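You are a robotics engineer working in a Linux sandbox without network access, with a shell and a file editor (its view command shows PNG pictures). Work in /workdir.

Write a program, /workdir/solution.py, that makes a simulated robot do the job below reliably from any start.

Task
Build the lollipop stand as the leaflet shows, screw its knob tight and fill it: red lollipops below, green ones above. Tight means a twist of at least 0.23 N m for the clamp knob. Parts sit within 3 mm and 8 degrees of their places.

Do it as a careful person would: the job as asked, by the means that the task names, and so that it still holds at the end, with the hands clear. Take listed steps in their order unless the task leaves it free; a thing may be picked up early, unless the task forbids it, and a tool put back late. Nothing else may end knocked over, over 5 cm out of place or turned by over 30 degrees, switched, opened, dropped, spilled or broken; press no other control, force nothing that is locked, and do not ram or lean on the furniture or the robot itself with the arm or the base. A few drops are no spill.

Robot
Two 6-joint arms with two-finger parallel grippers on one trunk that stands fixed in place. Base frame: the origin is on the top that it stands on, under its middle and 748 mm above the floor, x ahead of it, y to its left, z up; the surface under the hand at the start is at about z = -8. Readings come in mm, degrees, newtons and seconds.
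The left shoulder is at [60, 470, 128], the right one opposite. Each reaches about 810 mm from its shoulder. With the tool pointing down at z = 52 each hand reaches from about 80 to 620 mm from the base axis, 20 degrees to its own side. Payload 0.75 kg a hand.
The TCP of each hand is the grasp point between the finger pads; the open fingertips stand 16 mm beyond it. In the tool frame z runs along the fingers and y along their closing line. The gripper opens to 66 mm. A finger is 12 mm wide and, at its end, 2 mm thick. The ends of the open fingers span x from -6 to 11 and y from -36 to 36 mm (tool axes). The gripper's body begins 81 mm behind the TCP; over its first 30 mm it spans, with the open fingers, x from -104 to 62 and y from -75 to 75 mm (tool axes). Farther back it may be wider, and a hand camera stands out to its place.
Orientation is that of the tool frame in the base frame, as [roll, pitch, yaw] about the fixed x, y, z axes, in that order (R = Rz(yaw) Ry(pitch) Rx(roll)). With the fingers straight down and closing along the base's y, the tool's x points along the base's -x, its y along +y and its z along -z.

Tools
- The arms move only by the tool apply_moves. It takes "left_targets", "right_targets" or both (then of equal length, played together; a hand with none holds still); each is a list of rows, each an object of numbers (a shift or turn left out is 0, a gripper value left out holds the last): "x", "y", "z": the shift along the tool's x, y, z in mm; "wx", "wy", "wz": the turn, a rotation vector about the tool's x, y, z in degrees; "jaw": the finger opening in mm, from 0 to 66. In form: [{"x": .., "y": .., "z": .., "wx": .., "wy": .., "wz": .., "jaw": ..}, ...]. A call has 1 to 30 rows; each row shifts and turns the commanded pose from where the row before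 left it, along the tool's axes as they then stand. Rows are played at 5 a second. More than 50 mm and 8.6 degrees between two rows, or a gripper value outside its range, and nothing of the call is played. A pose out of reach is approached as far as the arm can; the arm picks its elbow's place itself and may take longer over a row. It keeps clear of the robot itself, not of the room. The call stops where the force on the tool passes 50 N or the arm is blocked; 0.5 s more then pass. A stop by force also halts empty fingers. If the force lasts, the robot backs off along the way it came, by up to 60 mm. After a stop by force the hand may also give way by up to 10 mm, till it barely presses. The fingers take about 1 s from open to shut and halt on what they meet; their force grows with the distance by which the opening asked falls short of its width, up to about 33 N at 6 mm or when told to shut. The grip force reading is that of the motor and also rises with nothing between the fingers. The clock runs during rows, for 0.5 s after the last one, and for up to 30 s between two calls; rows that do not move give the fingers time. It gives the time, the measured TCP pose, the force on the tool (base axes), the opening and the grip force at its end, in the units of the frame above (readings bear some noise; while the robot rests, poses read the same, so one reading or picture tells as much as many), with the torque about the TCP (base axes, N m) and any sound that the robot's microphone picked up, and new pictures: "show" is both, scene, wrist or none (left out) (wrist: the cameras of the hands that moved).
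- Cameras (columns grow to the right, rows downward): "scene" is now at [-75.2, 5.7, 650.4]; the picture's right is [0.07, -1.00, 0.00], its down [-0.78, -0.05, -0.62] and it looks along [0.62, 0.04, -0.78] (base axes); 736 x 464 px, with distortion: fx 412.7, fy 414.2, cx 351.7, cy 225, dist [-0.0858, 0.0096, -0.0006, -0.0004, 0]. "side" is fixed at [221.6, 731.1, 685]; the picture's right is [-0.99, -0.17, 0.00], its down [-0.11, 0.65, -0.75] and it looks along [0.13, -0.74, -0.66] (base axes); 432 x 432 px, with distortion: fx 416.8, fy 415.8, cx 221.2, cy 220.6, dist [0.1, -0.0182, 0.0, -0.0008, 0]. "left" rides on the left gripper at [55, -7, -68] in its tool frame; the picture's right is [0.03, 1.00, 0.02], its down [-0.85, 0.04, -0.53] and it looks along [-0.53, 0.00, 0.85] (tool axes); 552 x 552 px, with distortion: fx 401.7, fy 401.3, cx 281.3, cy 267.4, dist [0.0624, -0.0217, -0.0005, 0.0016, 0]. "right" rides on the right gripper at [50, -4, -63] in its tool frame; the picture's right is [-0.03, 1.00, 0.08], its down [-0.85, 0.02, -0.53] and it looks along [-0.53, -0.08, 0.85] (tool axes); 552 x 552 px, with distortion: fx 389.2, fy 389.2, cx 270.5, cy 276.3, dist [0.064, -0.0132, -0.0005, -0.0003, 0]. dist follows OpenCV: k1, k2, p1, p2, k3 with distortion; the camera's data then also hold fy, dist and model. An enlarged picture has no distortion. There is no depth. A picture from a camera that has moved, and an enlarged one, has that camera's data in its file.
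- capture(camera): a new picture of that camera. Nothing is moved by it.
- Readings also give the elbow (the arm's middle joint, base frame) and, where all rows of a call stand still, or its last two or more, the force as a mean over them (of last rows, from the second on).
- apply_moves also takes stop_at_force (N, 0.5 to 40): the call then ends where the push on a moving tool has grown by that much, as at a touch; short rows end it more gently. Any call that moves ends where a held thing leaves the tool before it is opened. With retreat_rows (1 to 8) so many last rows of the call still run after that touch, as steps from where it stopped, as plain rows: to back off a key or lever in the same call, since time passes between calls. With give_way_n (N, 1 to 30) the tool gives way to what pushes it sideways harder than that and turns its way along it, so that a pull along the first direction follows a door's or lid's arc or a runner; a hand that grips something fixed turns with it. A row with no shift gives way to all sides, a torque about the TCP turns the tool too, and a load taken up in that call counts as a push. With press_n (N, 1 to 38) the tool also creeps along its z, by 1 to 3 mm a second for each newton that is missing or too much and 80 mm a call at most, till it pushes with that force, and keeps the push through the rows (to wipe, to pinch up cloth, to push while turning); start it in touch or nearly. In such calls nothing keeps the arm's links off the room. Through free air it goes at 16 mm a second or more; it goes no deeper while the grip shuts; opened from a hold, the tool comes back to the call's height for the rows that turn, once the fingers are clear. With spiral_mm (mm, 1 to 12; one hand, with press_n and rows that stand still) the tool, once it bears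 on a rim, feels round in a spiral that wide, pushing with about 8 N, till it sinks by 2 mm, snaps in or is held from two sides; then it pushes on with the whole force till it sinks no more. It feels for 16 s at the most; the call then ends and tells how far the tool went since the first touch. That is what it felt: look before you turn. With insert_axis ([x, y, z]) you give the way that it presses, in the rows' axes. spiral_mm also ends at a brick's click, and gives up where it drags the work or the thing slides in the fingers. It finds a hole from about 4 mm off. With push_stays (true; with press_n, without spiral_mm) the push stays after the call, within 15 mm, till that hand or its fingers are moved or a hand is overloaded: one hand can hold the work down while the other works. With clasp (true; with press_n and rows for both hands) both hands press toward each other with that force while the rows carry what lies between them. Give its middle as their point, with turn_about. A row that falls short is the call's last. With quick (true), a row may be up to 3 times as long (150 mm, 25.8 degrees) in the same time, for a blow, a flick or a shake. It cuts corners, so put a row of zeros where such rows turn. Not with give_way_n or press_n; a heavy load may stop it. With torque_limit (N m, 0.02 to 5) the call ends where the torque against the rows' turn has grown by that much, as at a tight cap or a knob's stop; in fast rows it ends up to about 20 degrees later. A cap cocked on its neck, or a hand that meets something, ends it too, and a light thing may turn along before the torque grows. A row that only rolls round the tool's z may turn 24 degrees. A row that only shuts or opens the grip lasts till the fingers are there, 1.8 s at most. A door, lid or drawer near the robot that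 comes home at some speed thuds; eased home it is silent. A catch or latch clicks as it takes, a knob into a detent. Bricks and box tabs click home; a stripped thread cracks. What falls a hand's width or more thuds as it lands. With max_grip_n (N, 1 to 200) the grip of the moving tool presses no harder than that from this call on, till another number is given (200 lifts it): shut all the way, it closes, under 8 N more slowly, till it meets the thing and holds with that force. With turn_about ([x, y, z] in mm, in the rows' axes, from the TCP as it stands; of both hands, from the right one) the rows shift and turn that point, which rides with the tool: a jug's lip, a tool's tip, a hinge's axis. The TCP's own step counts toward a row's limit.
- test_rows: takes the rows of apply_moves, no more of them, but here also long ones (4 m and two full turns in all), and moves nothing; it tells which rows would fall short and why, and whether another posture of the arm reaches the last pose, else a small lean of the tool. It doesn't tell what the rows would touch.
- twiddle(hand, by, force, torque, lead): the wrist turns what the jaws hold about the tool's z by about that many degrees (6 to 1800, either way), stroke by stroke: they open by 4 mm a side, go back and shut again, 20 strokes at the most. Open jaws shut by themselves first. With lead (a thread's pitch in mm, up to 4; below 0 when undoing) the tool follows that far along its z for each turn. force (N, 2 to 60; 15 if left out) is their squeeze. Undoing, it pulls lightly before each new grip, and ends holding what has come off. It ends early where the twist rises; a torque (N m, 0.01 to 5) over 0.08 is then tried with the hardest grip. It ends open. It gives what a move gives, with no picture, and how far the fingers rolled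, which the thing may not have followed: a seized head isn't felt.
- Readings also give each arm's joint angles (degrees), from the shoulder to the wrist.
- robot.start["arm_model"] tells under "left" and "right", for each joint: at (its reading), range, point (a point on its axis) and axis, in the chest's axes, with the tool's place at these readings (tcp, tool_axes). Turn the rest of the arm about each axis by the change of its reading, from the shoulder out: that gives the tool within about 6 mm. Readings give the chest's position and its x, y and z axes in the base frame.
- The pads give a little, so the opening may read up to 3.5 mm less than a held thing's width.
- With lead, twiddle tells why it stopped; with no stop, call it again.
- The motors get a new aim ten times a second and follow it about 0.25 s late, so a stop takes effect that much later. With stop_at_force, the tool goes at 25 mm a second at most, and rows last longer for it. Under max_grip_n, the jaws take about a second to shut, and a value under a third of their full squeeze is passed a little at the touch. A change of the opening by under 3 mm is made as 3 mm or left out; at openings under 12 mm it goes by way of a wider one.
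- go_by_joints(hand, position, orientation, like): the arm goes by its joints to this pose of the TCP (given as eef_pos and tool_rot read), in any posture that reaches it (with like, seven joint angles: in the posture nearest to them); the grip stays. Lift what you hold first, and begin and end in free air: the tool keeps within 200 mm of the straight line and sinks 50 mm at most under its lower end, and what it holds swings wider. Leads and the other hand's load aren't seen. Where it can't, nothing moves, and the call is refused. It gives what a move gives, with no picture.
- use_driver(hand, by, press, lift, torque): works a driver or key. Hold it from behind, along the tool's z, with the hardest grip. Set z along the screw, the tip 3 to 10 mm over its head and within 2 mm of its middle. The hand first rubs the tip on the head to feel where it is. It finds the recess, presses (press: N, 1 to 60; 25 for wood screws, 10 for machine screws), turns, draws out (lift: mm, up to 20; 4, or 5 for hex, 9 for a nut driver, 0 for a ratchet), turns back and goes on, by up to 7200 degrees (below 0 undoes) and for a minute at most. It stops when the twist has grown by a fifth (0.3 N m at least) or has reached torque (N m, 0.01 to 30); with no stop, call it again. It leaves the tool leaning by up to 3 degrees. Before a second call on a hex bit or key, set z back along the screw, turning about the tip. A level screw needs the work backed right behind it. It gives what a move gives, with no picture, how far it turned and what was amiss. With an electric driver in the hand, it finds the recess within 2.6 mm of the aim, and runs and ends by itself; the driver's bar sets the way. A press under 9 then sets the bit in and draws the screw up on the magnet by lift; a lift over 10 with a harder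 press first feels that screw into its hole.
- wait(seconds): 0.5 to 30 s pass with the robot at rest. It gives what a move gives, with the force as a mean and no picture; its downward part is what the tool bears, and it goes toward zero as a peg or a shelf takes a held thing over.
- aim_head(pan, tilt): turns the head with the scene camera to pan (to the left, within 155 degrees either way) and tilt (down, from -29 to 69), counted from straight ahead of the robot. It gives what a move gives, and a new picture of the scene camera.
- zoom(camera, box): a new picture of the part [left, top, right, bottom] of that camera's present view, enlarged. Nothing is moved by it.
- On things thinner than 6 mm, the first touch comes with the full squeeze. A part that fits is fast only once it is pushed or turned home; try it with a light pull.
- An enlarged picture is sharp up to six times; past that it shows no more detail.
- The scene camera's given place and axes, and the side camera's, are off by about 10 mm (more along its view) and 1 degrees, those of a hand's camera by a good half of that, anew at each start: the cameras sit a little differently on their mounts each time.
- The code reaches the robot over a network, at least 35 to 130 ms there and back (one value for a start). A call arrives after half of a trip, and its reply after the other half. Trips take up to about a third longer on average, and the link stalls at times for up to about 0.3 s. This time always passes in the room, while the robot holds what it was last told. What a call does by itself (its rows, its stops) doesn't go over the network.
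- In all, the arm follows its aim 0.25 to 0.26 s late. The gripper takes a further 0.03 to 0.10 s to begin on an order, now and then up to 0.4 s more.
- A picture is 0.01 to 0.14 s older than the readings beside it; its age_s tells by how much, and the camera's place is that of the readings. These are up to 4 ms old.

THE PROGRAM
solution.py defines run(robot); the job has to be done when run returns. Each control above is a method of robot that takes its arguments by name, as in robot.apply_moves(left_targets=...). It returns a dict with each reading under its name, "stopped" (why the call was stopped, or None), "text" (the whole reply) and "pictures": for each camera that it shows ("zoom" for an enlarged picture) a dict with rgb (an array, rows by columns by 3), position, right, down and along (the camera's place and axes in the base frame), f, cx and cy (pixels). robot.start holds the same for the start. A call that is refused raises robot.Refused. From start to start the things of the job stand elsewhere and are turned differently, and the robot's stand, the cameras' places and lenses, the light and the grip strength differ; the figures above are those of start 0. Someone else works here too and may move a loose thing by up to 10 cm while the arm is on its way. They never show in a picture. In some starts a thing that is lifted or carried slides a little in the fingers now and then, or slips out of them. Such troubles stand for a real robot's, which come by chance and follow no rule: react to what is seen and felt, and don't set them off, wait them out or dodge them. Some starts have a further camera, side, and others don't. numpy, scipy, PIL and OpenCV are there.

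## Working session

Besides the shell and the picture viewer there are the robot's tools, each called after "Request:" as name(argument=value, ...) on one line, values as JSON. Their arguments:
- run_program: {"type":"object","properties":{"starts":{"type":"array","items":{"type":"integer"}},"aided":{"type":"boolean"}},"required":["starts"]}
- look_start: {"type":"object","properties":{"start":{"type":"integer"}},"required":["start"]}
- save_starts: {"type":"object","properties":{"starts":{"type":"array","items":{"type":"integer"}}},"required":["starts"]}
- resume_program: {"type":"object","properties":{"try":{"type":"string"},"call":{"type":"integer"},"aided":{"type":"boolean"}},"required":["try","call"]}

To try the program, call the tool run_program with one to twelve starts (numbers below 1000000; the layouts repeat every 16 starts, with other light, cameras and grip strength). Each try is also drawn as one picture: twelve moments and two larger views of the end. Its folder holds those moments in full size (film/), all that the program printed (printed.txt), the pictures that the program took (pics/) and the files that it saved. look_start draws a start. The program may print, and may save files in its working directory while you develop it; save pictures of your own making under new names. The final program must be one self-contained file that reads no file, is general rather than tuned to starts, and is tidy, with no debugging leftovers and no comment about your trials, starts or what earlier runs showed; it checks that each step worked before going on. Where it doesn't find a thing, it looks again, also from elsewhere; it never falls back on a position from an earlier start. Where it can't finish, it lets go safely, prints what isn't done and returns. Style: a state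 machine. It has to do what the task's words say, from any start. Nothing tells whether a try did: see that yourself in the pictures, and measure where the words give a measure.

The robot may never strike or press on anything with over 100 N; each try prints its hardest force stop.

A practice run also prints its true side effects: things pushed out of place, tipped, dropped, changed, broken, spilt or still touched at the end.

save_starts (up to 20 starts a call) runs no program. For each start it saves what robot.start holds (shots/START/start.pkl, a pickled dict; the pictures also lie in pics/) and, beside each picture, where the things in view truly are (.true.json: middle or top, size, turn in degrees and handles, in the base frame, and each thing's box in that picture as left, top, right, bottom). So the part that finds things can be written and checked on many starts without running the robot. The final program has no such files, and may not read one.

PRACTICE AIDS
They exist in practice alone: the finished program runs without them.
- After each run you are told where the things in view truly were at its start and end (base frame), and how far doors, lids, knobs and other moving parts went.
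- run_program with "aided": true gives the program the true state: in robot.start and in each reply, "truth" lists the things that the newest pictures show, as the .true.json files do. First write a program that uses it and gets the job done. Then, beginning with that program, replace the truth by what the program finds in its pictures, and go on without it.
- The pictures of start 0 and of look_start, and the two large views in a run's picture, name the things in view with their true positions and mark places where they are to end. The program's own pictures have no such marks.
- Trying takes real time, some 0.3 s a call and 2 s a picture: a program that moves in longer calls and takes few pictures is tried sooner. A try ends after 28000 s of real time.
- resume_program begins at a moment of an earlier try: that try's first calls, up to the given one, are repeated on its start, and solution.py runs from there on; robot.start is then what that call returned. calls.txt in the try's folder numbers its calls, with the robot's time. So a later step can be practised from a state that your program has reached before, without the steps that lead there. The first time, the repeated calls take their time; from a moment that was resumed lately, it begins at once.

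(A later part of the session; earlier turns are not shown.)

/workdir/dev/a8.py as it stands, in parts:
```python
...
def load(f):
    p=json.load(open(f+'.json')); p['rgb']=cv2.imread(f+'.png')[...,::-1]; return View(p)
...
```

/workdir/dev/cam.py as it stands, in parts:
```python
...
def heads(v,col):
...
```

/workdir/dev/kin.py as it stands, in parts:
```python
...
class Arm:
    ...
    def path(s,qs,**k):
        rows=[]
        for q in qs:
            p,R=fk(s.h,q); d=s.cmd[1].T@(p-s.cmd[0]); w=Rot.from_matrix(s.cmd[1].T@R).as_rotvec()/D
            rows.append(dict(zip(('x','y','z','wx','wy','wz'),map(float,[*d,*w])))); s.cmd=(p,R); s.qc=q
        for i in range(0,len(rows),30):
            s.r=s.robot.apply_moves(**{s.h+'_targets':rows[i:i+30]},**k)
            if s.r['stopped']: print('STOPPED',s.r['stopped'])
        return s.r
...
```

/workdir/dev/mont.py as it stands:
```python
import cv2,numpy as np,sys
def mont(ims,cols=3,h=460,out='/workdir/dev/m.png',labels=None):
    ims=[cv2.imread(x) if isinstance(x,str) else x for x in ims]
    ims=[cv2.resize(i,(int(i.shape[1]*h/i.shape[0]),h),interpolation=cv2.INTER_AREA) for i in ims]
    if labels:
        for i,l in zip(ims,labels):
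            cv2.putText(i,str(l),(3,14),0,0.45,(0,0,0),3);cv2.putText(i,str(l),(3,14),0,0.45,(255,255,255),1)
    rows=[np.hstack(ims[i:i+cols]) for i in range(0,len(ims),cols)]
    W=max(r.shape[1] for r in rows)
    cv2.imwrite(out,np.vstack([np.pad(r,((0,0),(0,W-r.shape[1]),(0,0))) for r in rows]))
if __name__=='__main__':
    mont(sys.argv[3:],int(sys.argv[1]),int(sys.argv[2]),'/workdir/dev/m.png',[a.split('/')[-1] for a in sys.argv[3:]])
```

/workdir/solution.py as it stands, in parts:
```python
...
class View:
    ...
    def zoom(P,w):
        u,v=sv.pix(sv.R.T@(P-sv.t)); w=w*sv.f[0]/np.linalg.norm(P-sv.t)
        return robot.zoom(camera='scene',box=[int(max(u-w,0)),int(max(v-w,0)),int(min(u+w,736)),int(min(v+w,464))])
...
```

View /workdir/dev/m.png

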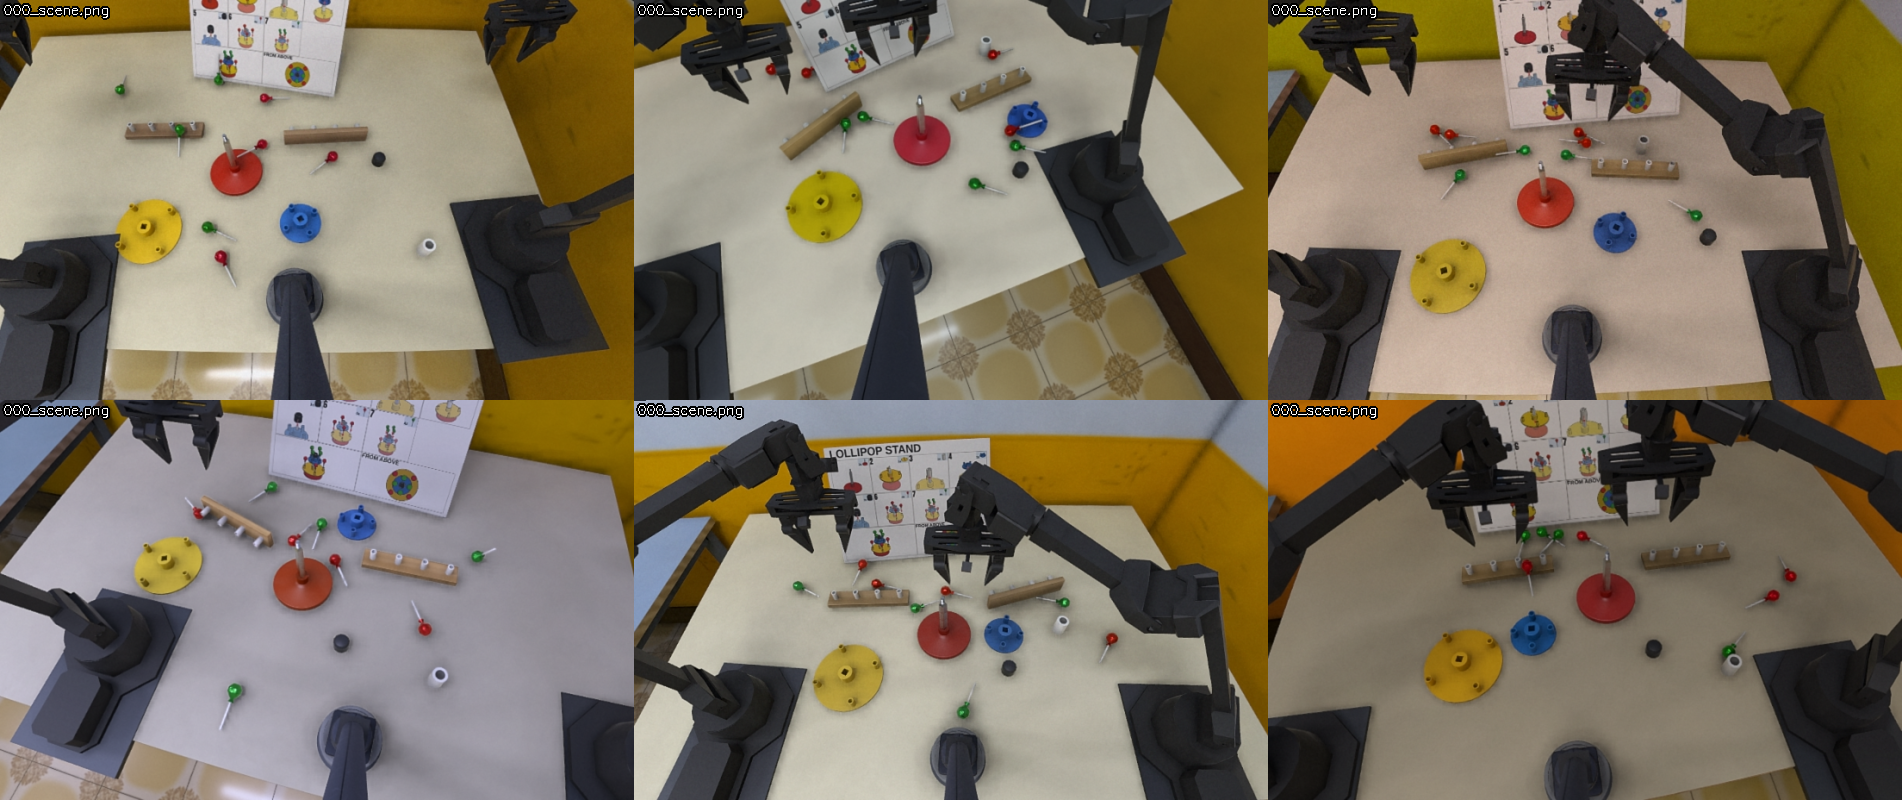

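```bash
cd /workdir && python3 - <<'E'
import json,glob,numpy as np,pickle,cv2
for s in [0,1,2,3,4,5,6,7,8,9,26,11,12,13,14,15]:
    T={}
    for f in glob.glob(f'shots/{s}/pics/*.true.json'):
        for t in json.load(open(f))['things']: T[t['name']]=t
    o=[]
    for n in('foot','large tier','spacer sleeve','small tier','clamp knob'):
      for k in T:
        if n in k:
            c=T[k]['centre']; o.append('%s %d,%d L%d R%d'%(k[:5],c[0],c[1],np.hypot(c[0]-60,c[1]-470),np.hypot(c[0]-60,c[1]+470)))
    print(s,' | '.join(o))
    if s==1: print(list(T))
log=pickle.load(open('runs/008_start3/log.pkl','rb'))
r=log[0][3]; print({k:v for k,v in r.items() if k not in('text','pictures') and 'right' not in k})
print({k:v for k,v in r['pictures']['left'].items() if k!='rgb'}); print({k:v for k,v in log[0][4]['pictures']['zoom'].items() if k!='rgb'})
print(np.abs(cv2.imread('runs/008_start3/pics/007_left.png')[...,::-1].astype(int)-r['pictures']['left']['rgb']).max())
E
ls runs/003_start1/pics/*.png | xargs -n1 basename | tr '\n' ' '; python3 dev/mont.py 4 450 runs/004_start1/pics/0{43,44,45,46}_right.png  runs/004_start1/pics/0{49,50,52}_zoom.png
```

```text
0 lolli 288,43 L484 R561 | large 223,253 L271 R741 | space 293,-345 L847 R264 | small 241,-82 L580 R428 | clamp 464,-139 L730 R522
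1 large 171,301 L202 R778 | space 70,-274 L744 R196 | small 156,-27 L506 R453 | clamp 292,-224 L731 R338
['large tier', 'small tier', 'spacer sleeve', 'red lollipop', 'green lollipop', 'clamp knob', 'lollipop holder']
2 lolli 276,-119 L627 R412 | large 182,131 L360 R613 | space 503,-367 L947 R454 | small 255,-385 L876 R212 | clamp 131,-308 L781 R176
3 lolli 237,30 L474 R530 | large 135,247 L235 R720 | space 93,-101 L571 R370 | small 233,-121 L615 R389 | clamp 397,-91 L654 R507
4 lolli 285,59 L468 R574 | large 117,250 L227 R722 | space 438,-171 L744 R481 | small 213,-91 L581 R408 | clamp 197,-290 L772 R226
5 lolli 278,159 L379 R665 | large 258,462 L198 R952 | space 137,-129 L603 R349 | small 463,83 L558 R684 | clamp 166,52 L431 R532
6 lolli 329,-78 L610 R475 | large 233,160 L355 R653 | space 359,-303 L828 R342 | small 204,-205 L690 R301 | clamp 371,-438 L959 R312
7 lolli 277,44 L478 R557 | large 157,258 L233 R734 | space 307,-244 L755 R334 | small 284,-103 L615 R429 | clamp 193,-109 L594 R384
8 lolli 342,-99 L635 R466 | large 230,195 L323 R686 | space 148,-304 L778 R187 | small 276,57 L466 R569 | clamp 208,-170 L656 R334
9 lolli 313,33 L504 R563 | large 193,282 L230 R763 | space 502,-81 L706 R588 | small 471,48 L589 R661 | clamp 226,-139 L631 R370
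26 lolli 271,14 L502 R527 | large 157,194 L292 R671 | space 368,-375 L899 R322 | small 238,-236 L728 R294 | clamp 434,-209 L775 R456
11 lolli 314,-18 L550 R518 | large 225,312 L228 R799 | space 110,-146 L618 R327 | small 287,-226 L732 R333 | clamp 330,-305 L820 R316
12 lolli 298,31 L499 R554 | large 288,303 L282 R805 | space 151,84 L396 R561 | small 185,-165 L647 R329 | clamp 223,-382 L867 R185
13 lolli 318,-24 L557 R515 | large 174,199 L294 R678 | space 469,-391 L953 R416 | small 107,-181 L652 R292 | clamp 331,-303 L819 R318
14 lolli 297,3 L523 R529 | large 152,193 L291 R669 | space 451,-361 L918 R405 | small 182,-217 L697 R280 | clamp 494,-71 L693 R589
15 lolli 287,93 L440 R607 | large 200,268 L245 R751 | space 336,-159 L686 R415 | small 161,-309 L785 R190 | clamp 226,-61 L556 R441
{'stopped': None, 't': 11.1, 'left_eef_pos': [251.0, 330.4, 203.4], 'left_tool_rot': [-179.7, -16.6, 179.9], 'left_force': [0.3, 0.3, 3.7], 'left_mean force': [1.01, 0.02, 3.93], 'left_ft_torque': [0.17, 0.16, -0.07], 'left_grip_width': 66.0, 'left_finger_force': 0.0, 'left_joint angles': [29.2, -13.7, 0.0, 111.1, 8.4, 97.0, 29.1], 'left_elbow': [48.9, 475.9, 434.2], "left joints allow a turn about the tool's z of": [200.0, -140.0], 'chest position': [-0.1, 0.0, 127.8], 'chest axes': [[1.0, 0.0, 0.0], [0.0, 1.0, 0.0], [0.0, 0.0, 1.0]], 'head pan, tilt': [-0.1, 60.0]}
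{'position': array([219.2, 326.4, 284.8]), 'right': array([0.0218, 0.9947, 0.0998]), 'down': array([ 0.9653, -0.047 ,  0.2567]), 'along': array([ 0.26  ,  0.0908, -0.9613]), 'f': 405.0, 'cx': 276.0, 'cy': 270.0, 'fy': 405.6, 'dist': array([ 0.1   , -0.0162,  0.0012,  0.0005,  0.    ]), 'model': 'radial', 'age_s': 0.022}
{'position': array([219.2, 326.4, 284.8]), 'right': array([0.0218, 0.9947, 0.0998]), 'down': array([ 0.9653, -0.047 ,  0.2567]), 'along': array([ 0.26  ,  0.0908, -0.9613]), 'f': 650.1, 'cx': 277.6, 'cy': 329.7, 'age_s': 0.049}
000_left.png 000_right.png 000_scene.png 000_side.png 001_scene.png 002_zoom.png 003_zoom.png 004_zoom.png 005_zoom.png 006_zoom.png 007_zoom.png [ WARN:0@0.041] global loadsave.cpp:275 findDecoder imread_('runs/008_start3/pics/007_left.png'): can't open/read file: check file path/integrity
Traceback (most recent call last):
  File "<stdin>", line 16, in <module>
TypeError: 'NoneType' object is not subscriptable
```

View /workdir/dev/m.png

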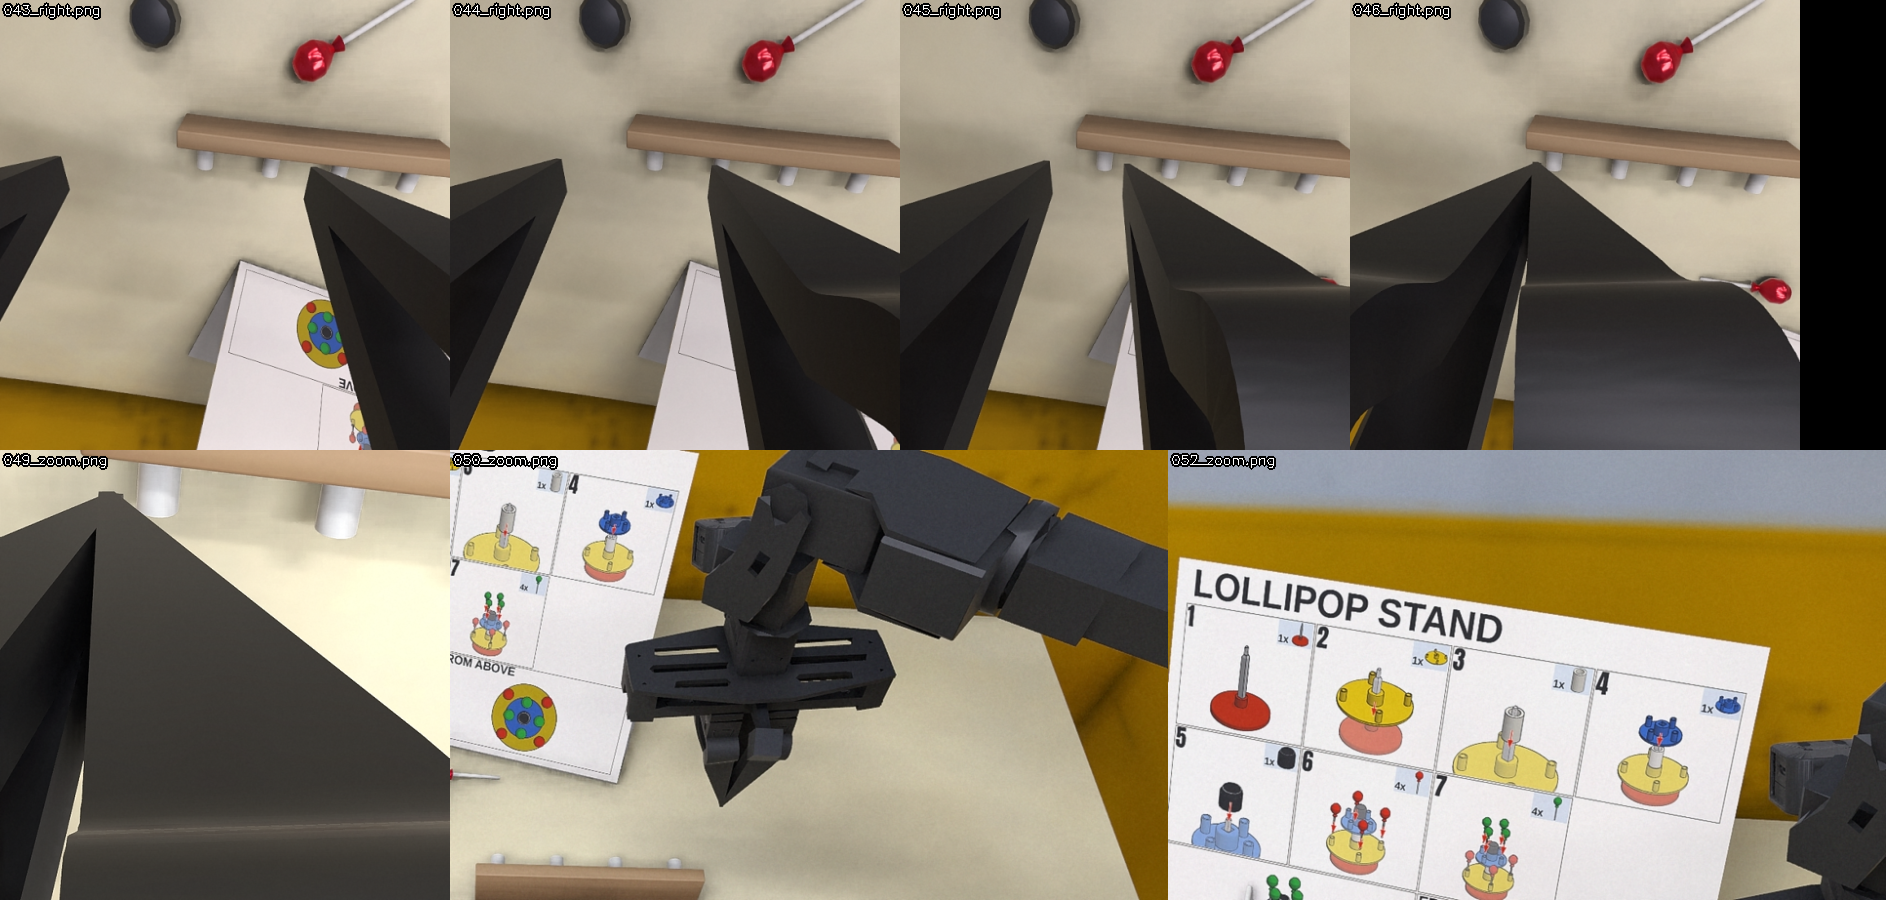

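```bash
mkdir -p /workdir/dev/src /workdir/dev/old && cd /workdir/dev && mv a[0-9]*.py obs*.pkl x*.npy m?.png old/ && cp kin.py cam.py mont.py old/ && cd src && cat > 00_head.py <<'E'
"""Builds the lollipop stand, screws its knob tight and fills it with lollipops.

The robot first calibrates its joints and cameras on the lollipop heads.  It then keeps a
model of the table, in which every thing is a few convex solids.  The same solids are fitted
to the pictures, tell what hides what, and keep the arms clear.  The class Job at the end of
the file is the state machine.  Lengths are in mm, angles in radians, poses 4 x 4 matrices.
"""
import functools
import itertools
import math
from collections import Counter, namedtuple

import cv2
import numpy as np
from numpy.linalg import inv, norm
from scipy.optimize import nnls
from scipy.spatial import ConvexHull
from scipy.spatial.transform import Rotation

DEG = math.pi / 180
X, Y, Z = np.eye(3)
RANDOM = np.random.default_rng(0)


class Setback(Exception):
    """A step did not work."""


E
cat > 10_geometry.py <<'E'
# ---------------------------------------------------------------------------- geometry

def unit(vectors):
    return vectors / (norm(vectors, axis=-1, keepdims=True) + 1e-12)


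def angle(a, b):
    return np.arccos(np.clip((unit(a) * unit(b)).sum(-1), -1, 1))


def shift(vector):
    pose = np.eye(4)
    pose[:3, 3] = vector
    return pose


def turn(vector):
    pose = np.eye(4)
    pose[:3, :3] = cv2.Rodrigues(np.array(vector, float))[0]
    return pose


def turn_of(pose):
    return Rotation.from_matrix(pose[:3, :3]).as_rotvec()


def put(pose, points):
    return points @ pose[:3, :3].T + pose[:3, 3]


def nudged(pose, step):
    """The pose shifted by step[:3] and turned on the spot by step[3:6], in the base's axes."""
    return shift(pose[:3, 3] + step[:3]) @ turn(step[3:6]) @ shift(-pose[:3, 3]) @ pose


def pointing(place, axis):
    """A pose at the place with its z along the axis and its y level."""
    return shift(place) @ turn(Z * math.atan2(axis[1], axis[0])) @ turn(Y * angle(axis, Z))


def best_step(score, spread, rounds=7, count=300):
    """Cross-entropy search round zero.  score(steps, blur) is sharp when blur reaches 0."""
    mean, root = np.zeros(len(spread)), np.eye(len(spread))
    for blur in np.linspace(1, 0, rounds):
        steps = mean + RANDOM.normal(size=(count, len(spread))) @ root.T
        steps[0] = mean
        best = steps[np.argsort(-score(steps * spread, blur))[:count // 12]]
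        mean = best.mean(0)
        root = np.linalg.cholesky(np.cov(best.T) + 0.15 * root @ root.T)
    return mean * spread


class Solid:
    """A convex piece.  One with a colour is looked for in pictures; margin is kept free."""

    def __init__(self, corners, colour=None, margin=0.0):
        hull = ConvexHull(corners)
        self.corners, self.colour, self.margin = hull.points[hull.vertices], colour, margin
        self.faces = np.unique(hull.equations.round(5), axis=0)
        self.middle = self.corners.mean(0)
        self.radius = norm(self.corners - self.middle, axis=1).max()
        marks = []
        for face, side in itertools.product(range(len(hull.simplices) if colour else 0), range(3)):
            other = hull.neighbors[face, side]
            normals = hull.equations[[face, other], :3]
            if other > face and normals[0] @ normals[1] < 0.99999:
                a, b = hull.points[np.delete(hull.simplices[face], side)]
                count = math.ceil(norm(b - a) / max(3, self.radius / 15))
                marks += [[a + (b - a) * (k + 0.5) / count, (b - a) / count, *normals]
                          for k in range(count)]
        self.marks = np.array(marks)

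    def outline(self, eye):
        """Points on the edges that show from the eye, with outward normals across the view."""
        points, runs, one, other = self.marks.transpose(1, 0, 2)
        sight = unit(eye - points)
        facing = [(sight * normals).sum(1) > 0 for normals in (one, other)]
        sharp = (one * other).sum(1) < 0.5
        normals = np.cross(runs, sight)
        keep = (facing[0] != facing[1]) | (facing[0] & sharp)
        keep &= norm(normals, axis=1) > 0.25 * norm(runs, axis=1)
        normals *= np.sign((normals * (points - self.middle)).sum(1, keepdims=True))
        return points[keep], unit(normals[keep]), (facing[0] != facing[1])[keep]

    def hides(self, eye, points, slack):
        """Which of the points lie behind or in the solid, grown by the slack."""
        height = self.faces[:, :3] @ eye + self.faces[:, 3] - slack
        rate = (points - eye) @ self.faces[:, :3].T + 1e-12
        meets = -height / rate
        enters = np.where(rate < 0, meets, 0).max(1, initial=0)
        return enters < np.where(rate > 0, meets, 1).min(1, initial=1)


def box(x, y, z, colour=None, margin=0.0):
    return Solid(list(itertools.product(x, y, z)), colour, margin)


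def lathe(profile, sides, colour=None, at=(0, 0), margin=0.0):
    """A solid of revolution from (radius, height) pairs; four sides make it square."""
    angles = (np.arange(sides) + 0.5) * 2 * math.pi / sides
    return Solid([(at[0] + r * math.cos(a), at[1] + r * math.sin(a), z)
                  for r, z in profile for a in angles], colour, margin)


class Body:
    """Solids that move as one, at a pose and enlarged by a scale."""

    def __init__(self, kind, pose, scale=1.0):
        self.kind, self.pose, self.scale, self.solids = kind, pose, scale, SHAPES[kind]

    @property
    def place(self):
        return self.pose[:3, 3]

    @property
    def axis(self):
        return self.pose[:3, 2]

    def at(self, pose):
        return Body(self.kind, pose, self.scale)

    def outward(self, points):
        return put(self.pose, np.asarray(points) * self.scale)

    def inward(self, points):
        return (points - self.place) @ self.pose[:3, :3] / self.scale


class Crowd:
    """Bodies frozen where they are, for tests of distance and of sight."""

    def __init__(self, bodies):
        self.pieces = [(body, solid) for body in bodies for solid in body.solids
                       if solid.colour != "hole"]
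        self.corners = [body.outward(solid.corners) for body, solid in self.pieces]
        self.margins = np.array([solid.margin for _, solid in self.pieces])
        self.low = np.array([corners.min(0) for corners in self.corners]).reshape(-1, 3)
        self.high = np.array([corners.max(0) for corners in self.corners]).reshape(-1, 3)

    def gap(self, other, enough):
        """The least distance to the other crowd less the margins, up to enough."""
        margins = self.margins[:, None] + other.margins
        apart = np.maximum(self.low[:, None] - other.high, other.low - self.high[:, None])
        bounds = norm(np.maximum(apart, 0), axis=2) - margins
        for i, j in zip(*np.nonzero(bounds < enough)):
            if bounds[i, j] < enough:
                enough = min(enough, distance(self.corners[i], other.corners[j]) - margins[i, j])
                if enough < -3:
                    break
        return enough

    def hides(self, eye, points, slack=-0.3):
        """Which of the points the eye cannot see."""
        hidden = np.zeros(len(points), bool)
        if not len(points):
            return hidden
        aim = points.mean(0) - eye
        middles = (self.low + self.high) / 2 - eye
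        off = norm(middles - np.clip(middles @ aim / (aim @ aim), 0, 1)[:, None] * aim, axis=1)
        reach = norm(points - eye - aim, axis=1).max() + norm(self.high - self.low, axis=1) / 2
        for i in np.nonzero(off < reach + slack)[0]:
            body, solid = self.pieces[i]
            hidden |= solid.hides(body.inward(eye), body.inward(points), slack + solid.margin / 2)
        return hidden


def distance(one, other):
    """The distance between the convex hulls of two sets of corners."""
    system = np.zeros((5, len(one) + len(other)))
    system[:3] = np.vstack([one - one[0], one[0] - other]).T
    system[3, :len(one)] = system[4, len(one):] = 1e4
    return nnls(system, np.array([0, 0, 0, 1e4, 1e4]), maxiter=1000)[1]


E
cat > 20_shapes.py <<'E'
# ------------------------------------------------------------------------------ shapes

HEAD = 11.8             # radius of a lollipop's head
STICK = 69.5            # from the middle of the head to the end of the stick
DISC = 4.0              # thickness of a tier's disc
SOCKET = 23.0           # height of a socket's mouth over the tier's underside
POST = 148.0            # height of the foot with its post and stud
SOCKETS = {"large tier": [62.5 * unit(x * X + y * Y) for x in (-1, 1) for y in (-1, 1)],
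           "small tier": [35.0 * way for way in (X, Y, -X, -Y)]}


def tier_shape(kind, radius, colour):
    solids = [lathe([(radius, 0), (radius, DISC)], 48, colour),
              lathe([(15, DISC), (15, 27)], 24, colour),
              lathe([(8.6, 26.9), (8.6, 27)], 4, "hole")]
    for place in SOCKETS[kind]:
        solids += [lathe([(6, DISC), (6, SOCKET)], 14, colour, place),
                   lathe([(4.2, SOCKET - 0.1), (4.2, SOCKET)], 10, "hole", place)]
    return solids


def lollipop_shape(colour):
    head = [(HEAD * math.sin(a), HEAD * math.cos(a)) for a in np.arange(12, 180, 26) * DEG]
    return [lathe(head, 14, colour), lathe([(2, -14), (4.5, -21)], 8, colour),
            lathe([(1.85, -STICK), (1.85, -21)], 10, "white")]


def finger_shape(side):
    def section(z, xs, ys):
        return [(x, side * y, z) for x in xs for y in ys]
    knuckle = section(-25, (-23, 16), (2.5, 22))
    return [Solid(section(17, (-4.5, 6.5), (0, 2)) + knuckle, margin=0.8),
            Solid(knuckle + section(-50, (-31, 26), (4, 29)) + section(-72, (-25, 20), (6, 29)),
                  margin=1.5)]


SHAPES = {
    "foot": [lathe([(61.5, 0), (61.5, 5), (12, 22)], 48, "red"),
             lathe([(12, 22), (12, 40.5)], 20, "red"),
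             lathe([(8, 40.5), (8, 125), (5.3, 131)], 4, "metal"),
             lathe([(3.7, 131), (3.7, POST)], 10, "metal")],
    "large tier": tier_shape("large tier", 75.0, "yellow"),
    "small tier": tier_shape("small tier", 45.3, "blue"),
    "sleeve": [lathe([(13.3, 0), (13.3, 40.5)], 24, "white"),
               lathe([(8.8, 40.4), (8.8, 40.5)], 16, "hole")],
    "knob": [lathe([(15.3, 0), (15.3, 27)], 24, "black")],
    "red": lollipop_shape("red"),
    "green": lollipop_shape("green"),
    "holder": [box((-101, 101), (-21, 21), (0, 13), "wood")]
    + [lathe([(6.3, 13), (6.3, 35.7)], 12, "white", (x, 0)) for x in (-78, -26, 26, 78)],
    "leaflet": [Solid([(x, y, z) for y in (-210, 210) for x, z in ((0, 0), (96, 265), (193, 0))],
                      "white", margin=2)],
    "table": [box((-300, 1000), (-900, 900), (-50, 0))],
    "headroom": [box((-300, 1000), (-900, 900), (0, 190)), box((450, 1000), (-900, 900), (0, 350))],
    "room": [lathe([(56, -10), (56, 20)], 16), box((-100, 35), (-35, 35), (0, 620), margin=5),
             box((-150, 35), (-80, 80), (590, 760), margin=5),
             box((790, 900), (-900, 900), (0, 900)), box((-300, 900), (680, 900), (0, 900)),
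             box((-300, 900), (-900, -680), (0, 900))],
    "mount": [box((-200, 105), (-105, 105), (-128, -108)),
              lathe([(75, -128), (75, -50), (55, 20)], 12, margin=3)],
    "upper arm": [box((-25, 25), (-50, 50), (0, 320), margin=10),
                  box((0, 85), (-50, 50), (275, 325), margin=10)],
    "forearm": [box((-28, 28), (-50, 50), (-25, 200), margin=10),
                lathe([(45, 200), (45, 320)], 8, margin=10)],
    "hand": [box((-35, 27), (-77, 77), (-100, -69), margin=3),
             box((-42, 35), (-35, 35), (-225, -100), margin=5),
             box((-118, -40), (-25, 38), (-140, -92), margin=4)],
    "camera": [box((-14, 14), (-14, 14), (-28, 0), margin=3)],
    "left finger": finger_shape(1),
    "right finger": finger_shape(-1),
}


E
cat > 30_arm.py <<'E'
# -------------------------------------------------------------------------------- arms

UPPER_ARM = np.array([59.55, 0, 300])
FOREARM, HAND = 300.0, 199.7
LOWEST = np.array([-120, -95, 20, -170, 14, -170]) * DEG
HIGHEST = np.array([120, 66, 170, 170, 122, 170]) * DEG
PARKED = np.array([0, -25, 90, 0, 100, 0]) * DEG
SAG = np.array([0, 0.13, 0.12, 0.5, 0.2, 0.9]) * DEG            # for each N m of weight
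FRICTION = np.array([0.14, 0.53, 0.43, 0.16, 0.17, 0.13]) * DEG  # a joint trails by this much
FAST, SLOW, GENTLE = 36.0, 9.0, 3.0                             # mm a row


class Arm:
    """One arm.  Its joint angles and poses are the true ones, as far as calibration knows."""

    def __init__(self, robot, side):
        self.robot, self.side = robot, side
        self.shoulder = np.array([60, 470 if side == "left" else -470, 127.9])
        self.signs = np.array([-1, 1, 1, -1, 1, -1]) if side == "left" else np.ones(6)
        self.error = np.zeros(6)        # true joint angles less those read
        self.trim = np.zeros(6)         # what the motors have lately fallen short by
        self.command = None             # the pose the motors aim at, where that is known
        self.load = self.hold = None    # the body in the fingers, and its pose in the tool frame
        self.note(robot.start)
        self.lens = Picture(robot.start["pictures"][side])
        self.camera = inv(self.tool) @ self.lens.pose

    def note(self, reply):
        pose = shift(reply[self.side + "_eef_pos"])
        pose[:3, :3] = Rotation.from_euler("xyz", reply[self.side + "_tool_rot"], True).as_matrix()
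        self.read = np.delete(reply[self.side + "_joint angles"], 2) * self.signs * DEG
        finer = self.solve(pose)
        if finer is not None and abs(finer - self.read).max() < DEG:
            self.read = finer
        self.opening = reply[self.side + "_grip_width"]
        self.reply = reply

    @property
    def joints(self):
        return self.read + self.error

    @property
    def tool(self):
        return self.tool_at(self.joints)

    def frames(self, joints):
        """The pose of the link behind each joint."""
        frames, pose = [], np.eye(4)
        steps = (self.shoulder, 0, UPPER_ARM, FOREARM * Z, 0, 0)
        for step, axis, value in zip(steps, (Z, Y, Y, Z, Y, Z), joints):
            link = turn(axis * value)
            link[:3, 3] = step
            pose = pose @ link
            frames.append(pose)
        return frames

    def tool_at(self, joints):
        return self.frames(joints)[5] @ shift(HAND * Z)

    def solve(self, pose):
        wrist = pose[:3, 3] - HAND * pose[:3, 2] - self.shoulder
        upper, crook = norm(UPPER_ARM), math.atan2(UPPER_ARM[0], UPPER_ARM[2])
        cosine = (wrist @ wrist - upper ** 2 - FOREARM ** 2) / (2 * upper * FOREARM)
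        if abs(cosine) > 1:
            return None
        waist, bend = math.atan2(wrist[1], wrist[0]), math.acos(cosine)
        lean = (math.atan2(math.hypot(wrist[0], wrist[1]), wrist[2])
                - math.atan2(FOREARM * math.sin(bend), upper + FOREARM * cosine))
        rest = turn(-Y * (lean + bend)) @ turn(-Z * waist) @ pose
        return np.array([waist, lean - crook, bend + crook, math.atan2(rest[1, 2], rest[0, 2]),
                         math.atan2(math.hypot(rest[0, 2], rest[1, 2]), rest[2, 2]),
                         math.atan2(rest[2, 1], -rest[2, 0])])

    def leeway(self, joints):
        """How far the nearest joint limit is."""
        return min((joints - self.error - LOWEST).min(), (HIGHEST - joints + self.error).min())

    def reach(self, pose, leeway=0.0):
        """The joint angles for a tool pose, or None."""
        joints = self.solve(pose)
        return None if joints is None or self.leeway(joints) < leeway else joints

    def bodies(self, joints=None, opening=None):
        """The hand, its fingers and camera, the forearm and the upper arm."""
        frames = self.frames(self.joints if joints is None else joints)
        tool = frames[5] @ shift(HAND * Z)
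        half = Y * (self.opening if opening is None else opening) / 2
        return [Body("left finger", tool @ shift(half)), Body("right finger", tool @ shift(-half)),
                Body("hand", tool), Body("camera", tool @ self.camera),
                Body("forearm", frames[2]), Body("upper arm", frames[1])]

    def carried(self, joints=None):
        """The load as a list of bodies."""
        tool = self.tool if joints is None else self.tool_at(joints)
        return [self.load.at(tool @ self.hold)] if self.load else []

    def weight(self, joints):
        """The torque of the arm's own weight at each joint, in N m."""
        frames = self.frames(joints)
        masses = ((1, 0.79, (22, 0, 207)), (2, 0.32, (0, 0, 106)), (3, 0.41, (0, 0, -49)),
                  (4, 0.115, (0, 0, 47)), (5, 0.84, (-17, 0, 102)))
        torques = []
        for joint, (frame, axis) in enumerate(zip(frames, (2, 1, 1, 2, 1, 2))):
            lever = sum(mass * (put(frames[link], np.array(middle)) - frame[:3, 3])
                        for link, mass, middle in masses if link >= joint)
            torques.append(9.81e-3 * (frame[1, axis] * lever[0] - frame[0, axis] * lever[1]))
        return np.array(torques)

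    def play(self, rows, **options):
        """Plays rows.  After a stop it is no longer known where the motors aim."""
        for first in range(0, len(rows), 30):
            targets = {self.side + "_targets": rows[first:first + 30]}
            self.note(self.robot.apply_moves(**targets, **options))
            if self.reply["stopped"]:
                self.command = None
                raise Setback(f"the {self.side} arm stopped: {self.reply['stopped']}")

    def anchor(self):
        """In free air: makes the motors aim at a known pose, where the arm is."""
        pose = self.tool_at(self.read)
        turns = Rotation.from_matrix(pose[:3, :3]).as_euler("xyz", True)
        self.note(self.robot.go_by_joints(
            hand=self.side, position=pose[:3, 3].tolist(), orientation=turns.tolist(),
            like=np.insert(self.read * self.signs / DEG, 2, 0).tolist()))
        self.command, self.trim = pose, np.zeros(6)

    def follow(self, path, speed, **options):
        """Goes through the joint angles, leading each joint by its sag and its friction."""
        dense = np.vstack([np.linspace(a, b, math.ceil(abs(b - a).max() / (3 * DEG)), False)
                           for a, b in zip(path, path[1:])] + [path[-1]])
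        poses = [self.tool_at(joints) for joints in dense]
        lengths = [max(norm(b[:3, 3] - a[:3, 3]), 230 * norm(b[:3, :3] - a[:3, :3]), 250 * swing)
                   for a, b, swing in zip(poses, poses[1:], abs(np.diff(dense, axis=0)).max(1))]
        lengths = np.cumsum([0] + lengths)
        count = math.ceil(lengths[-1] / speed) + 2
        strides = np.cumsum([min(k + 1, count - k, 3) for k in range(count)])
        stations = np.array([np.interp(strides / strides[-1] * lengths[-1], lengths, column)
                             for column in dense.T]).T
        ways = np.clip(np.diff(stations, axis=0, prepend=dense[:1]) / (0.01 * DEG), -1, 1)
        known = self.command is not None
        aim = self.command if known else self.tool_at(self.aim(self.joints, 0))
        rows = []
        for joints, way in zip(stations, ways):
            goal = self.tool_at(self.aim(joints, way))
            rows += rows_between(aim, goal)
            aim = goal
        self.play(rows + [{"x": 0}], **options)
        self.command = aim if known else None

    def aim(self, joints, way):
        return joints - self.error + self.trim - SAG * self.weight(joints) + FRICTION * way

    def line(self, start, goal, leeway=-3 * DEG):
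        """Joint angles along the straight way between two tool poses, or None."""
        step = np.r_[goal[:3, 3] - start[:3, 3], turn_of(goal @ inv(start))]
        count = math.ceil(max(norm(step[:3]) / 8, norm(step[3:]) / (4 * DEG), 1))
        path = [self.reach(nudged(start, step * k / count), leeway) for k in range(count + 1)]
        if any(joints is None for joints in path) or abs(np.diff(path, axis=0)).max() > 25 * DEG:
            return None
        return path

    def slide(self, goal, speed=SLOW, **options):
        """Goes straight to a tool pose."""
        path = self.line(self.tool, goal)
        if path is None:
            raise Setback(f"the {self.side} arm cannot go straight there")
        self.follow(path, speed, **options)
        return path[-1]

    def settle(self, goal, speed=SLOW):
        """Goes straight to a tool pose in free air, and learns what it falls short by."""
        wanted = self.slide(goal, speed)
        self.trim = np.clip(self.trim + 0.7 * (wanted - self.joints), -1.5 * DEG, 1.5 * DEG)

    def grip(self, opening, **options):
        self.play([{"jaw": float(np.clip(opening, 0, 66))}], **options)


def rows_between(start, goal):
    """The fewest rows that lead from one commanded pose to the next."""
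    step = np.r_[goal[:3, 3] - start[:3, 3], turn_of(goal @ inv(start))]
    count = math.ceil(max(norm(step[:3]) / 48, norm(step[3:]) / (8.4 * DEG), 1))
    poses = [nudged(start, step * k / count) for k in range(count + 1)]
    moves = [inv(a) @ b for a, b in zip(poses, poses[1:])]
    return [dict(zip(("x", "y", "z", "wx", "wy", "wz"),
                     np.r_[move[:3, 3], turn_of(move) / DEG].tolist())) for move in moves]


E
cat > 40_pictures.py <<'E'
# ---------------------------------------------------------------------------- pictures

# hue and its tolerance in degrees, least and most saturation
COLOURS = {"red": (-2, 22, 0.5, 1), "green": (120, 45, 0.42, 1), "blue": (215, 30, 0.45, 1),
           "yellow": (48, 15, 0.6, 1), "wood": (31, 14, 0.3, 0.7), "white": (0, 180, 0, 0.35)}


def is_colour(rgb, colour):
    """Which pixels of an image have the colour."""
    hue, tolerance, least, most = COLOURS[colour]
    hsv = cv2.cvtColor(rgb.astype(np.float32) + 3, cv2.COLOR_RGB2HSV)
    return ((abs((hsv[..., 0] - hue + 180) % 360 - 180) <= tolerance)
            & (hsv[..., 1] >= least) & (hsv[..., 1] <= most))


class Picture:
    """An image with its camera's lens and pose."""

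    def __init__(self, data, pose=None, screens=()):
        self.rgb = cv2.GaussianBlur(np.ascontiguousarray(data["rgb"]), (0, 0), 0.7)
        self.size = np.array(self.rgb.shape[1::-1])
        self.focal = np.array([data["f"], data.get("fy", data["f"])])
        self.centre = np.array([data["cx"], data["cy"]]) - 0.5
        self.bend = np.array(data.get("dist", np.zeros(5)), float)
        self.screens = list(screens)    # the robot's bodies as they stood in the view
        if pose is None:
            pose = shift(data["position"])
            axes = np.array([data["right"], data["down"], data["along"]]).T
            pose[:3, :3] = Rotation.from_matrix(axes).as_matrix()
        self.pose = pose

    @property
    def eye(self):
        return self.pose[:3, 3]

    def distorted(self, flat):
        x, y = flat[..., :1], flat[..., 1:]
        k1, k2, p1, p2, k3 = self.bend
        r = np.minimum(x * x + y * y, 3)
        return (flat * (1 + r * (k1 + r * (k2 + r * k3)) + 2 * (p1 * y + p2 * x))
                + r * np.array([p2, p1]))

    def pixels(self, points, pose=None):
        local = put(inv(self.pose if pose is None else pose), points)
        flat = np.clip(local[..., :2] / np.maximum(local[..., 2:], 1e-3), -4, 4)
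        return self.distorted(flat) * self.focal + self.centre

    def bearings(self, pixels):
        """Unit vectors through the pixels, in the camera's axes."""
        bent = (np.asarray(pixels, float) - self.centre) / self.focal
        flat = bent.copy()
        for _ in range(12):
            flat += bent - self.distorted(flat)
        return unit(np.concatenate([flat, np.ones_like(flat[..., :1])], -1))

    def on_level(self, bearings, height):
        """Where the bearings meet the level plane at that height."""
        rays = bearings @ self.pose[:3, :3].T
        return self.eye + rays * (height - self.eye[2]) / np.minimum(rays[..., 2:], -1e-3)

    def covers(self, points, border=2, pose=None):
        pixels = self.pixels(points, pose)
        return ((pixels >= border) & (pixels <= self.size - 1 - border)).all(-1)

    def colours(self, points):
        """The colours that show at a two-dimensional array of points."""
        return cv2.remap(self.rgb, self.pixels(points).astype(np.float32), None, cv2.INTER_LINEAR,
                         borderMode=cv2.BORDER_REPLICATE).astype(np.float32)


def find_heads(picture, colour, height, tolerance=0.25):
    """Bearings of the round patches that are as large as a lollipop's head at that height."""
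    mask = is_colour(picture.rgb, colour).astype(np.uint8)
    found = []
    for contour in cv2.findContours(mask, cv2.RETR_EXTERNAL, cv2.CHAIN_APPROX_NONE)[0]:
        pixels = contour[:, 0]
        rim = picture.bearings(pixels[((pixels > 0) & (pixels < picture.size - 1)).all(1)])
        while len(rim) >= 14:
            circle = best_circle(picture, rim, height, tolerance)
            if circle is None:
                break
            middle, on_it = circle
            inside = picture.pixels(unit(rim[on_it] * 3 + middle), np.eye(4)).round().astype(int)
            inside = np.clip(inside, 0, picture.size - 1)
            if mask[inside[:, 1], inside[:, 0]].mean() > 0.7:
                found.append(middle)
            rim = rim[~on_it]
    return found


def best_circle(picture, rim, height, tolerance):
    """The middle of the head-sized circle that most of the rim's bearings lie on, and which do."""
    pixel = rim[:, 2].mean() ** 1.5 / picture.focal[0]
    wanted = HEAD / norm(picture.on_level(unit(rim.mean(0)), height) - picture.eye)
    stride = min(len(rim) / 3, 1.6 * wanted / pixel)
    picks = RANDOM.uniform(0, len(rim), 150) + stride * RANDOM.uniform(0.6, 1.2, (3, 150)).cumsum(0)
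    a, b, c = rim[picks.astype(int) % len(rim)]
    middles = unit(np.cross(b - a, c - a))
    middles *= np.sign(middles[:, 2:])
    radii = angle(middles, a)
    slack = max(0.7 * pixel, 0.06 * wanted)
    votes = abs(np.arccos(np.clip(middles @ rim.T, -1, 1)) - radii[:, None]) < slack
    votes[abs((radii + pixel / 2) / wanted - 1) > tolerance] = False
    on_it = votes[votes.sum(1).argmax()]
    for _ in range(3):
        if on_it.sum() < 12:
            return None
        middle = unit(np.linalg.lstsq(rim[on_it], np.ones(on_it.sum()), rcond=None)[0])
        radius = angle(rim[on_it], middle).mean()
        on_it = abs(angle(rim, middle) - radius) < 1.4 * slack
    fits = abs((radius + pixel / 2) / wanted - 1) < tolerance
    return (middle, on_it) if fits and on_it.sum() * pixel > 2.7 * radius else None


E
cat > 50_rig.py <<'E'
# ------------------------------------------------------------------- the robot as a whole

BERTH = 10.0    # kept free, beyond the margins, on the way through the air


class Rig:
    """Both arms and the cameras, and the bodies that the arms must keep clear of."""

    def __init__(self, robot):
        self.robot = robot
        self.arms = [Arm(robot, "left"), Arm(robot, "right")]
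        self.table = Body("table", shift(-6 * Z))
        self.room = [self.table, Body("room", np.eye(4))]
        self.room += [Body("mount", shift(arm.shoulder)) for arm in self.arms]
        self.things = []
        self.head = Picture(robot.aim_head(pan=0, tilt=60)["pictures"]["scene"])

    @property
    def level(self):
        """The height of the table's top."""
        return self.table.place[2]

    def other(self, arm):
        return self.arms[arm is self.arms[0]]

    def obstacles(self, arm, but=()):
        other = self.other(arm)
        things = [thing for thing in self.things if thing not in but]
        return Crowd(self.room + things + other.bodies() + other.carried())

    def clearance(self, arm, joints, obstacles, enough=BERTH):
        """The free room round the arm and its load, toward the room and its own upper arm."""
        *moving, forearm, upper_arm = arm.bodies(joints)
        hand = Crowd(moving + arm.carried(joints))
        enough = hand.gap(Crowd([upper_arm]), hand.gap(obstacles, enough))
        return Crowd([forearm]).gap(obstacles, enough)

    def route(self, arm, goal):
        """Joint angles that lead the arm to the goal clear of everything, or None."""
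        obstacles, start = self.obstacles(arm), arm.joints
        ends = [(end, self.clearance(arm, end, obstacles) - 1) for end in (start, goal)]

        def free(a, b):
            stations = np.linspace(a, b, math.ceil(norm(b - a) / (2 * DEG)) + 2)
            for joints in RANDOM.permutation(stations):
                wanted = min(BERTH, *(room + 0.4 * norm(joints - end) / DEG for end, room in ends))
                if self.clearance(arm, joints, obstacles) < wanted:
                    return False
            return True

        def raised(joints, noise):
            """Joint angles with the hand higher and drawn in toward the shoulder."""
            via = joints + RANDOM.normal(size=6) * noise
            via[1:3] += RANDOM.uniform(0.1, 1) * (PARKED - joints)[1:3] * RANDOM.uniform(0.5, 1, 2)
            via[1] -= RANDOM.uniform(0, 15) * DEG
            return np.clip(via, LOWEST + arm.error, HIGHEST + arm.error)

        if free(start, goal):
            return [start, goal]
        for noise in np.linspace(0, 30 * DEG, 80):
            first, second = raised(start, noise), raised(goal, noise)
            if free(start, first) and free(second, goal):
                if free(first, goal):
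                    return [start, first, goal]
                if free(start, second):
                    return [start, second, goal]
                if free(first, second):
                    return [start, first, second, goal]
        return None

    def travel(self, arm, goal):
        if abs(goal - arm.joints).max() < 0.7 * DEG:
            return
        if arm.command is None:
            arm.anchor()
        path = self.route(arm, goal)
        if path is None:
            raise Setback(f"no free way for the {arm.side} arm")
        arm.trim = np.zeros(6)
        for leg in zip(path, path[1:]):
            arm.follow(leg, FAST)

    def park(self):
        for arm in sorted(self.arms, key=lambda arm: -arm.tool[2, 3]):
            self.travel(arm, PARKED)

    def screens(self, viewer=None):
        """The robot's bodies that can stand in the view of a hand's camera or of the head's."""
        bodies = viewer.bodies()[:2] if viewer else []
        return bodies + [body for arm in self.arms if arm is not viewer for body in arm.bodies()]

    def picture(self, arm=None):
        """A new picture from a hand's camera, or from the head's."""
        name = arm.side if arm else "scene"
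        data = self.robot.capture(camera=name)["pictures"][name]
        return Picture(data, arm.tool @ arm.camera if arm else self.head.pose, self.screens(arm))

    def close_up(self, place, radius):
        """A new, enlarged picture from the head's camera of a ball round the place."""
        ways = unit(np.array(list(itertools.product((-1, 0, 1), repeat=3))))
        pixels = self.head.pixels(place + radius * ways)
        low = np.clip(pixels.min(0), 0, self.head.size - 40).astype(int)
        high = np.clip(pixels.max(0) + 1, low + 40, self.head.size).astype(int)
        data = self.robot.zoom(camera="scene", box=low.tolist() + high.tolist())["pictures"]["zoom"]
        return Picture(data, self.head.pose, self.screens())

    def viewpoint(self, arm, points, ranges, slopes, merit=lambda eye: 0, count=25):
        """Free joint angles from which the arm's camera sees the points well, with a rating."""
        obstacles, other = self.obstacles(arm), self.other(arm)
        screens = Crowd([thing for thing in self.things if thing.kind != "headroom"]
                        + other.bodies())
        middle, options = points.mean(0), []
        for _ in range(60 * count):
            slope, heading = RANDOM.uniform(*slopes) * DEG, RANDOM.uniform(0, 2 * math.pi)
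            sight = put(turn(Z * heading) @ turn(Y * slope), X)
            eye = middle - RANDOM.uniform(*ranges) * sight
            camera = pointing(eye, sight) @ turn(Z * RANDOM.uniform(0, 2 * math.pi))
            camera = camera @ turn(-X * RANDOM.uniform(0, 18) * DEG)
            joints = arm.reach(camera @ inv(arm.camera), 3 * DEG)
            if joints is None or self.clearance(arm, joints, obstacles, 2 * BERTH) < 2 * BERTH:
                continue
            seen = arm.lens.covers(points, 25, camera) & ~screens.hides(eye, points)
            seen &= ~Crowd(arm.bodies(joints)[:2]).hides(eye, points, 2)
            effort = 0.04 * abs(joints - arm.joints).max()
            options.append((seen.mean() + merit(eye) - effort, joints))
            if len(options) == count:
                break
        return max(options, key=lambda option: option[0], default=(-math.inf, None))


E
cat > 60_calibration.py <<'E'
# ------------------------------------------------------------------------- calibration

Sighting = namedtuple("Sighting", "shot colour bearing")


class Calibration:
    """Finds the errors of the joints and of the cameras' places, and the table's height.

    The lollipops' heads are the landmarks.  The unknowns are the head camera's pose (6), for each
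    arm its joints' errors and its camera's pose (12), the heads' common height (1), and each
    head's place (3)."""

    def __init__(self, rig):
        self.rig, self.colours, self.marks = rig, [], []
        self.shots, self.sightings = [(None, None)], []

    def find_marks(self):
        rig, height = self.rig, self.rig.level + HEAD
        picture = rig.picture()
        for colour in ("red", "green"):
            for rough in find_heads(picture, colour, height, 0.3):
                place = picture.on_level(rough, height)
                near = [bearing for bearing in find_heads(rig.close_up(place, 60), colour, height)
                        if angle(bearing, rough) < 0.5 * DEG]
                if near and all(norm(place - mark) > HEAD for mark in self.marks):
                    self.sightings.append(Sighting(0, colour, near[0]))
                    self.colours.append(colour)
                    self.marks.append(picture.on_level(near[0], height))
        if len(self.marks) < 3:
            raise Setback("too few lollipops in sight to calibrate on")

    def tour(self, arm, count=14):
        """Takes pictures of the landmarks from well above the table."""
        marks, stops = np.array(self.marks), []
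        for mark in itertools.islice(itertools.cycle(marks), 6 * count):
            group = marks[np.argsort(norm(marks - mark, axis=1))[:3]]
            rating, joints = self.rig.viewpoint(arm, group, (280, 460), (35, 88), count=3)
            if rating > 0.4 and len(stops) < count:
                stops.append(joints)
            if len(stops) == count:
                break
        while stops:
            nearest = np.argmin([abs(joints - arm.joints).max() for joints in stops])
            self.rig.travel(arm, stops.pop(nearest))
            picture = self.rig.picture(arm)
            self.sightings += [Sighting(len(self.shots), colour, bearing)
                               for colour in ("red", "green")
                               for bearing in find_heads(picture, colour, marks[0, 2], 0.3)]
            self.shots.append((arm, arm.read))
        self.rig.travel(arm, PARKED)

    def misses(self, unknowns):
        """For each sighting and each landmark, the angle between them along the picture's axes."""
        cameras = [nudged(self.rig.head.pose, unknowns[:6])]
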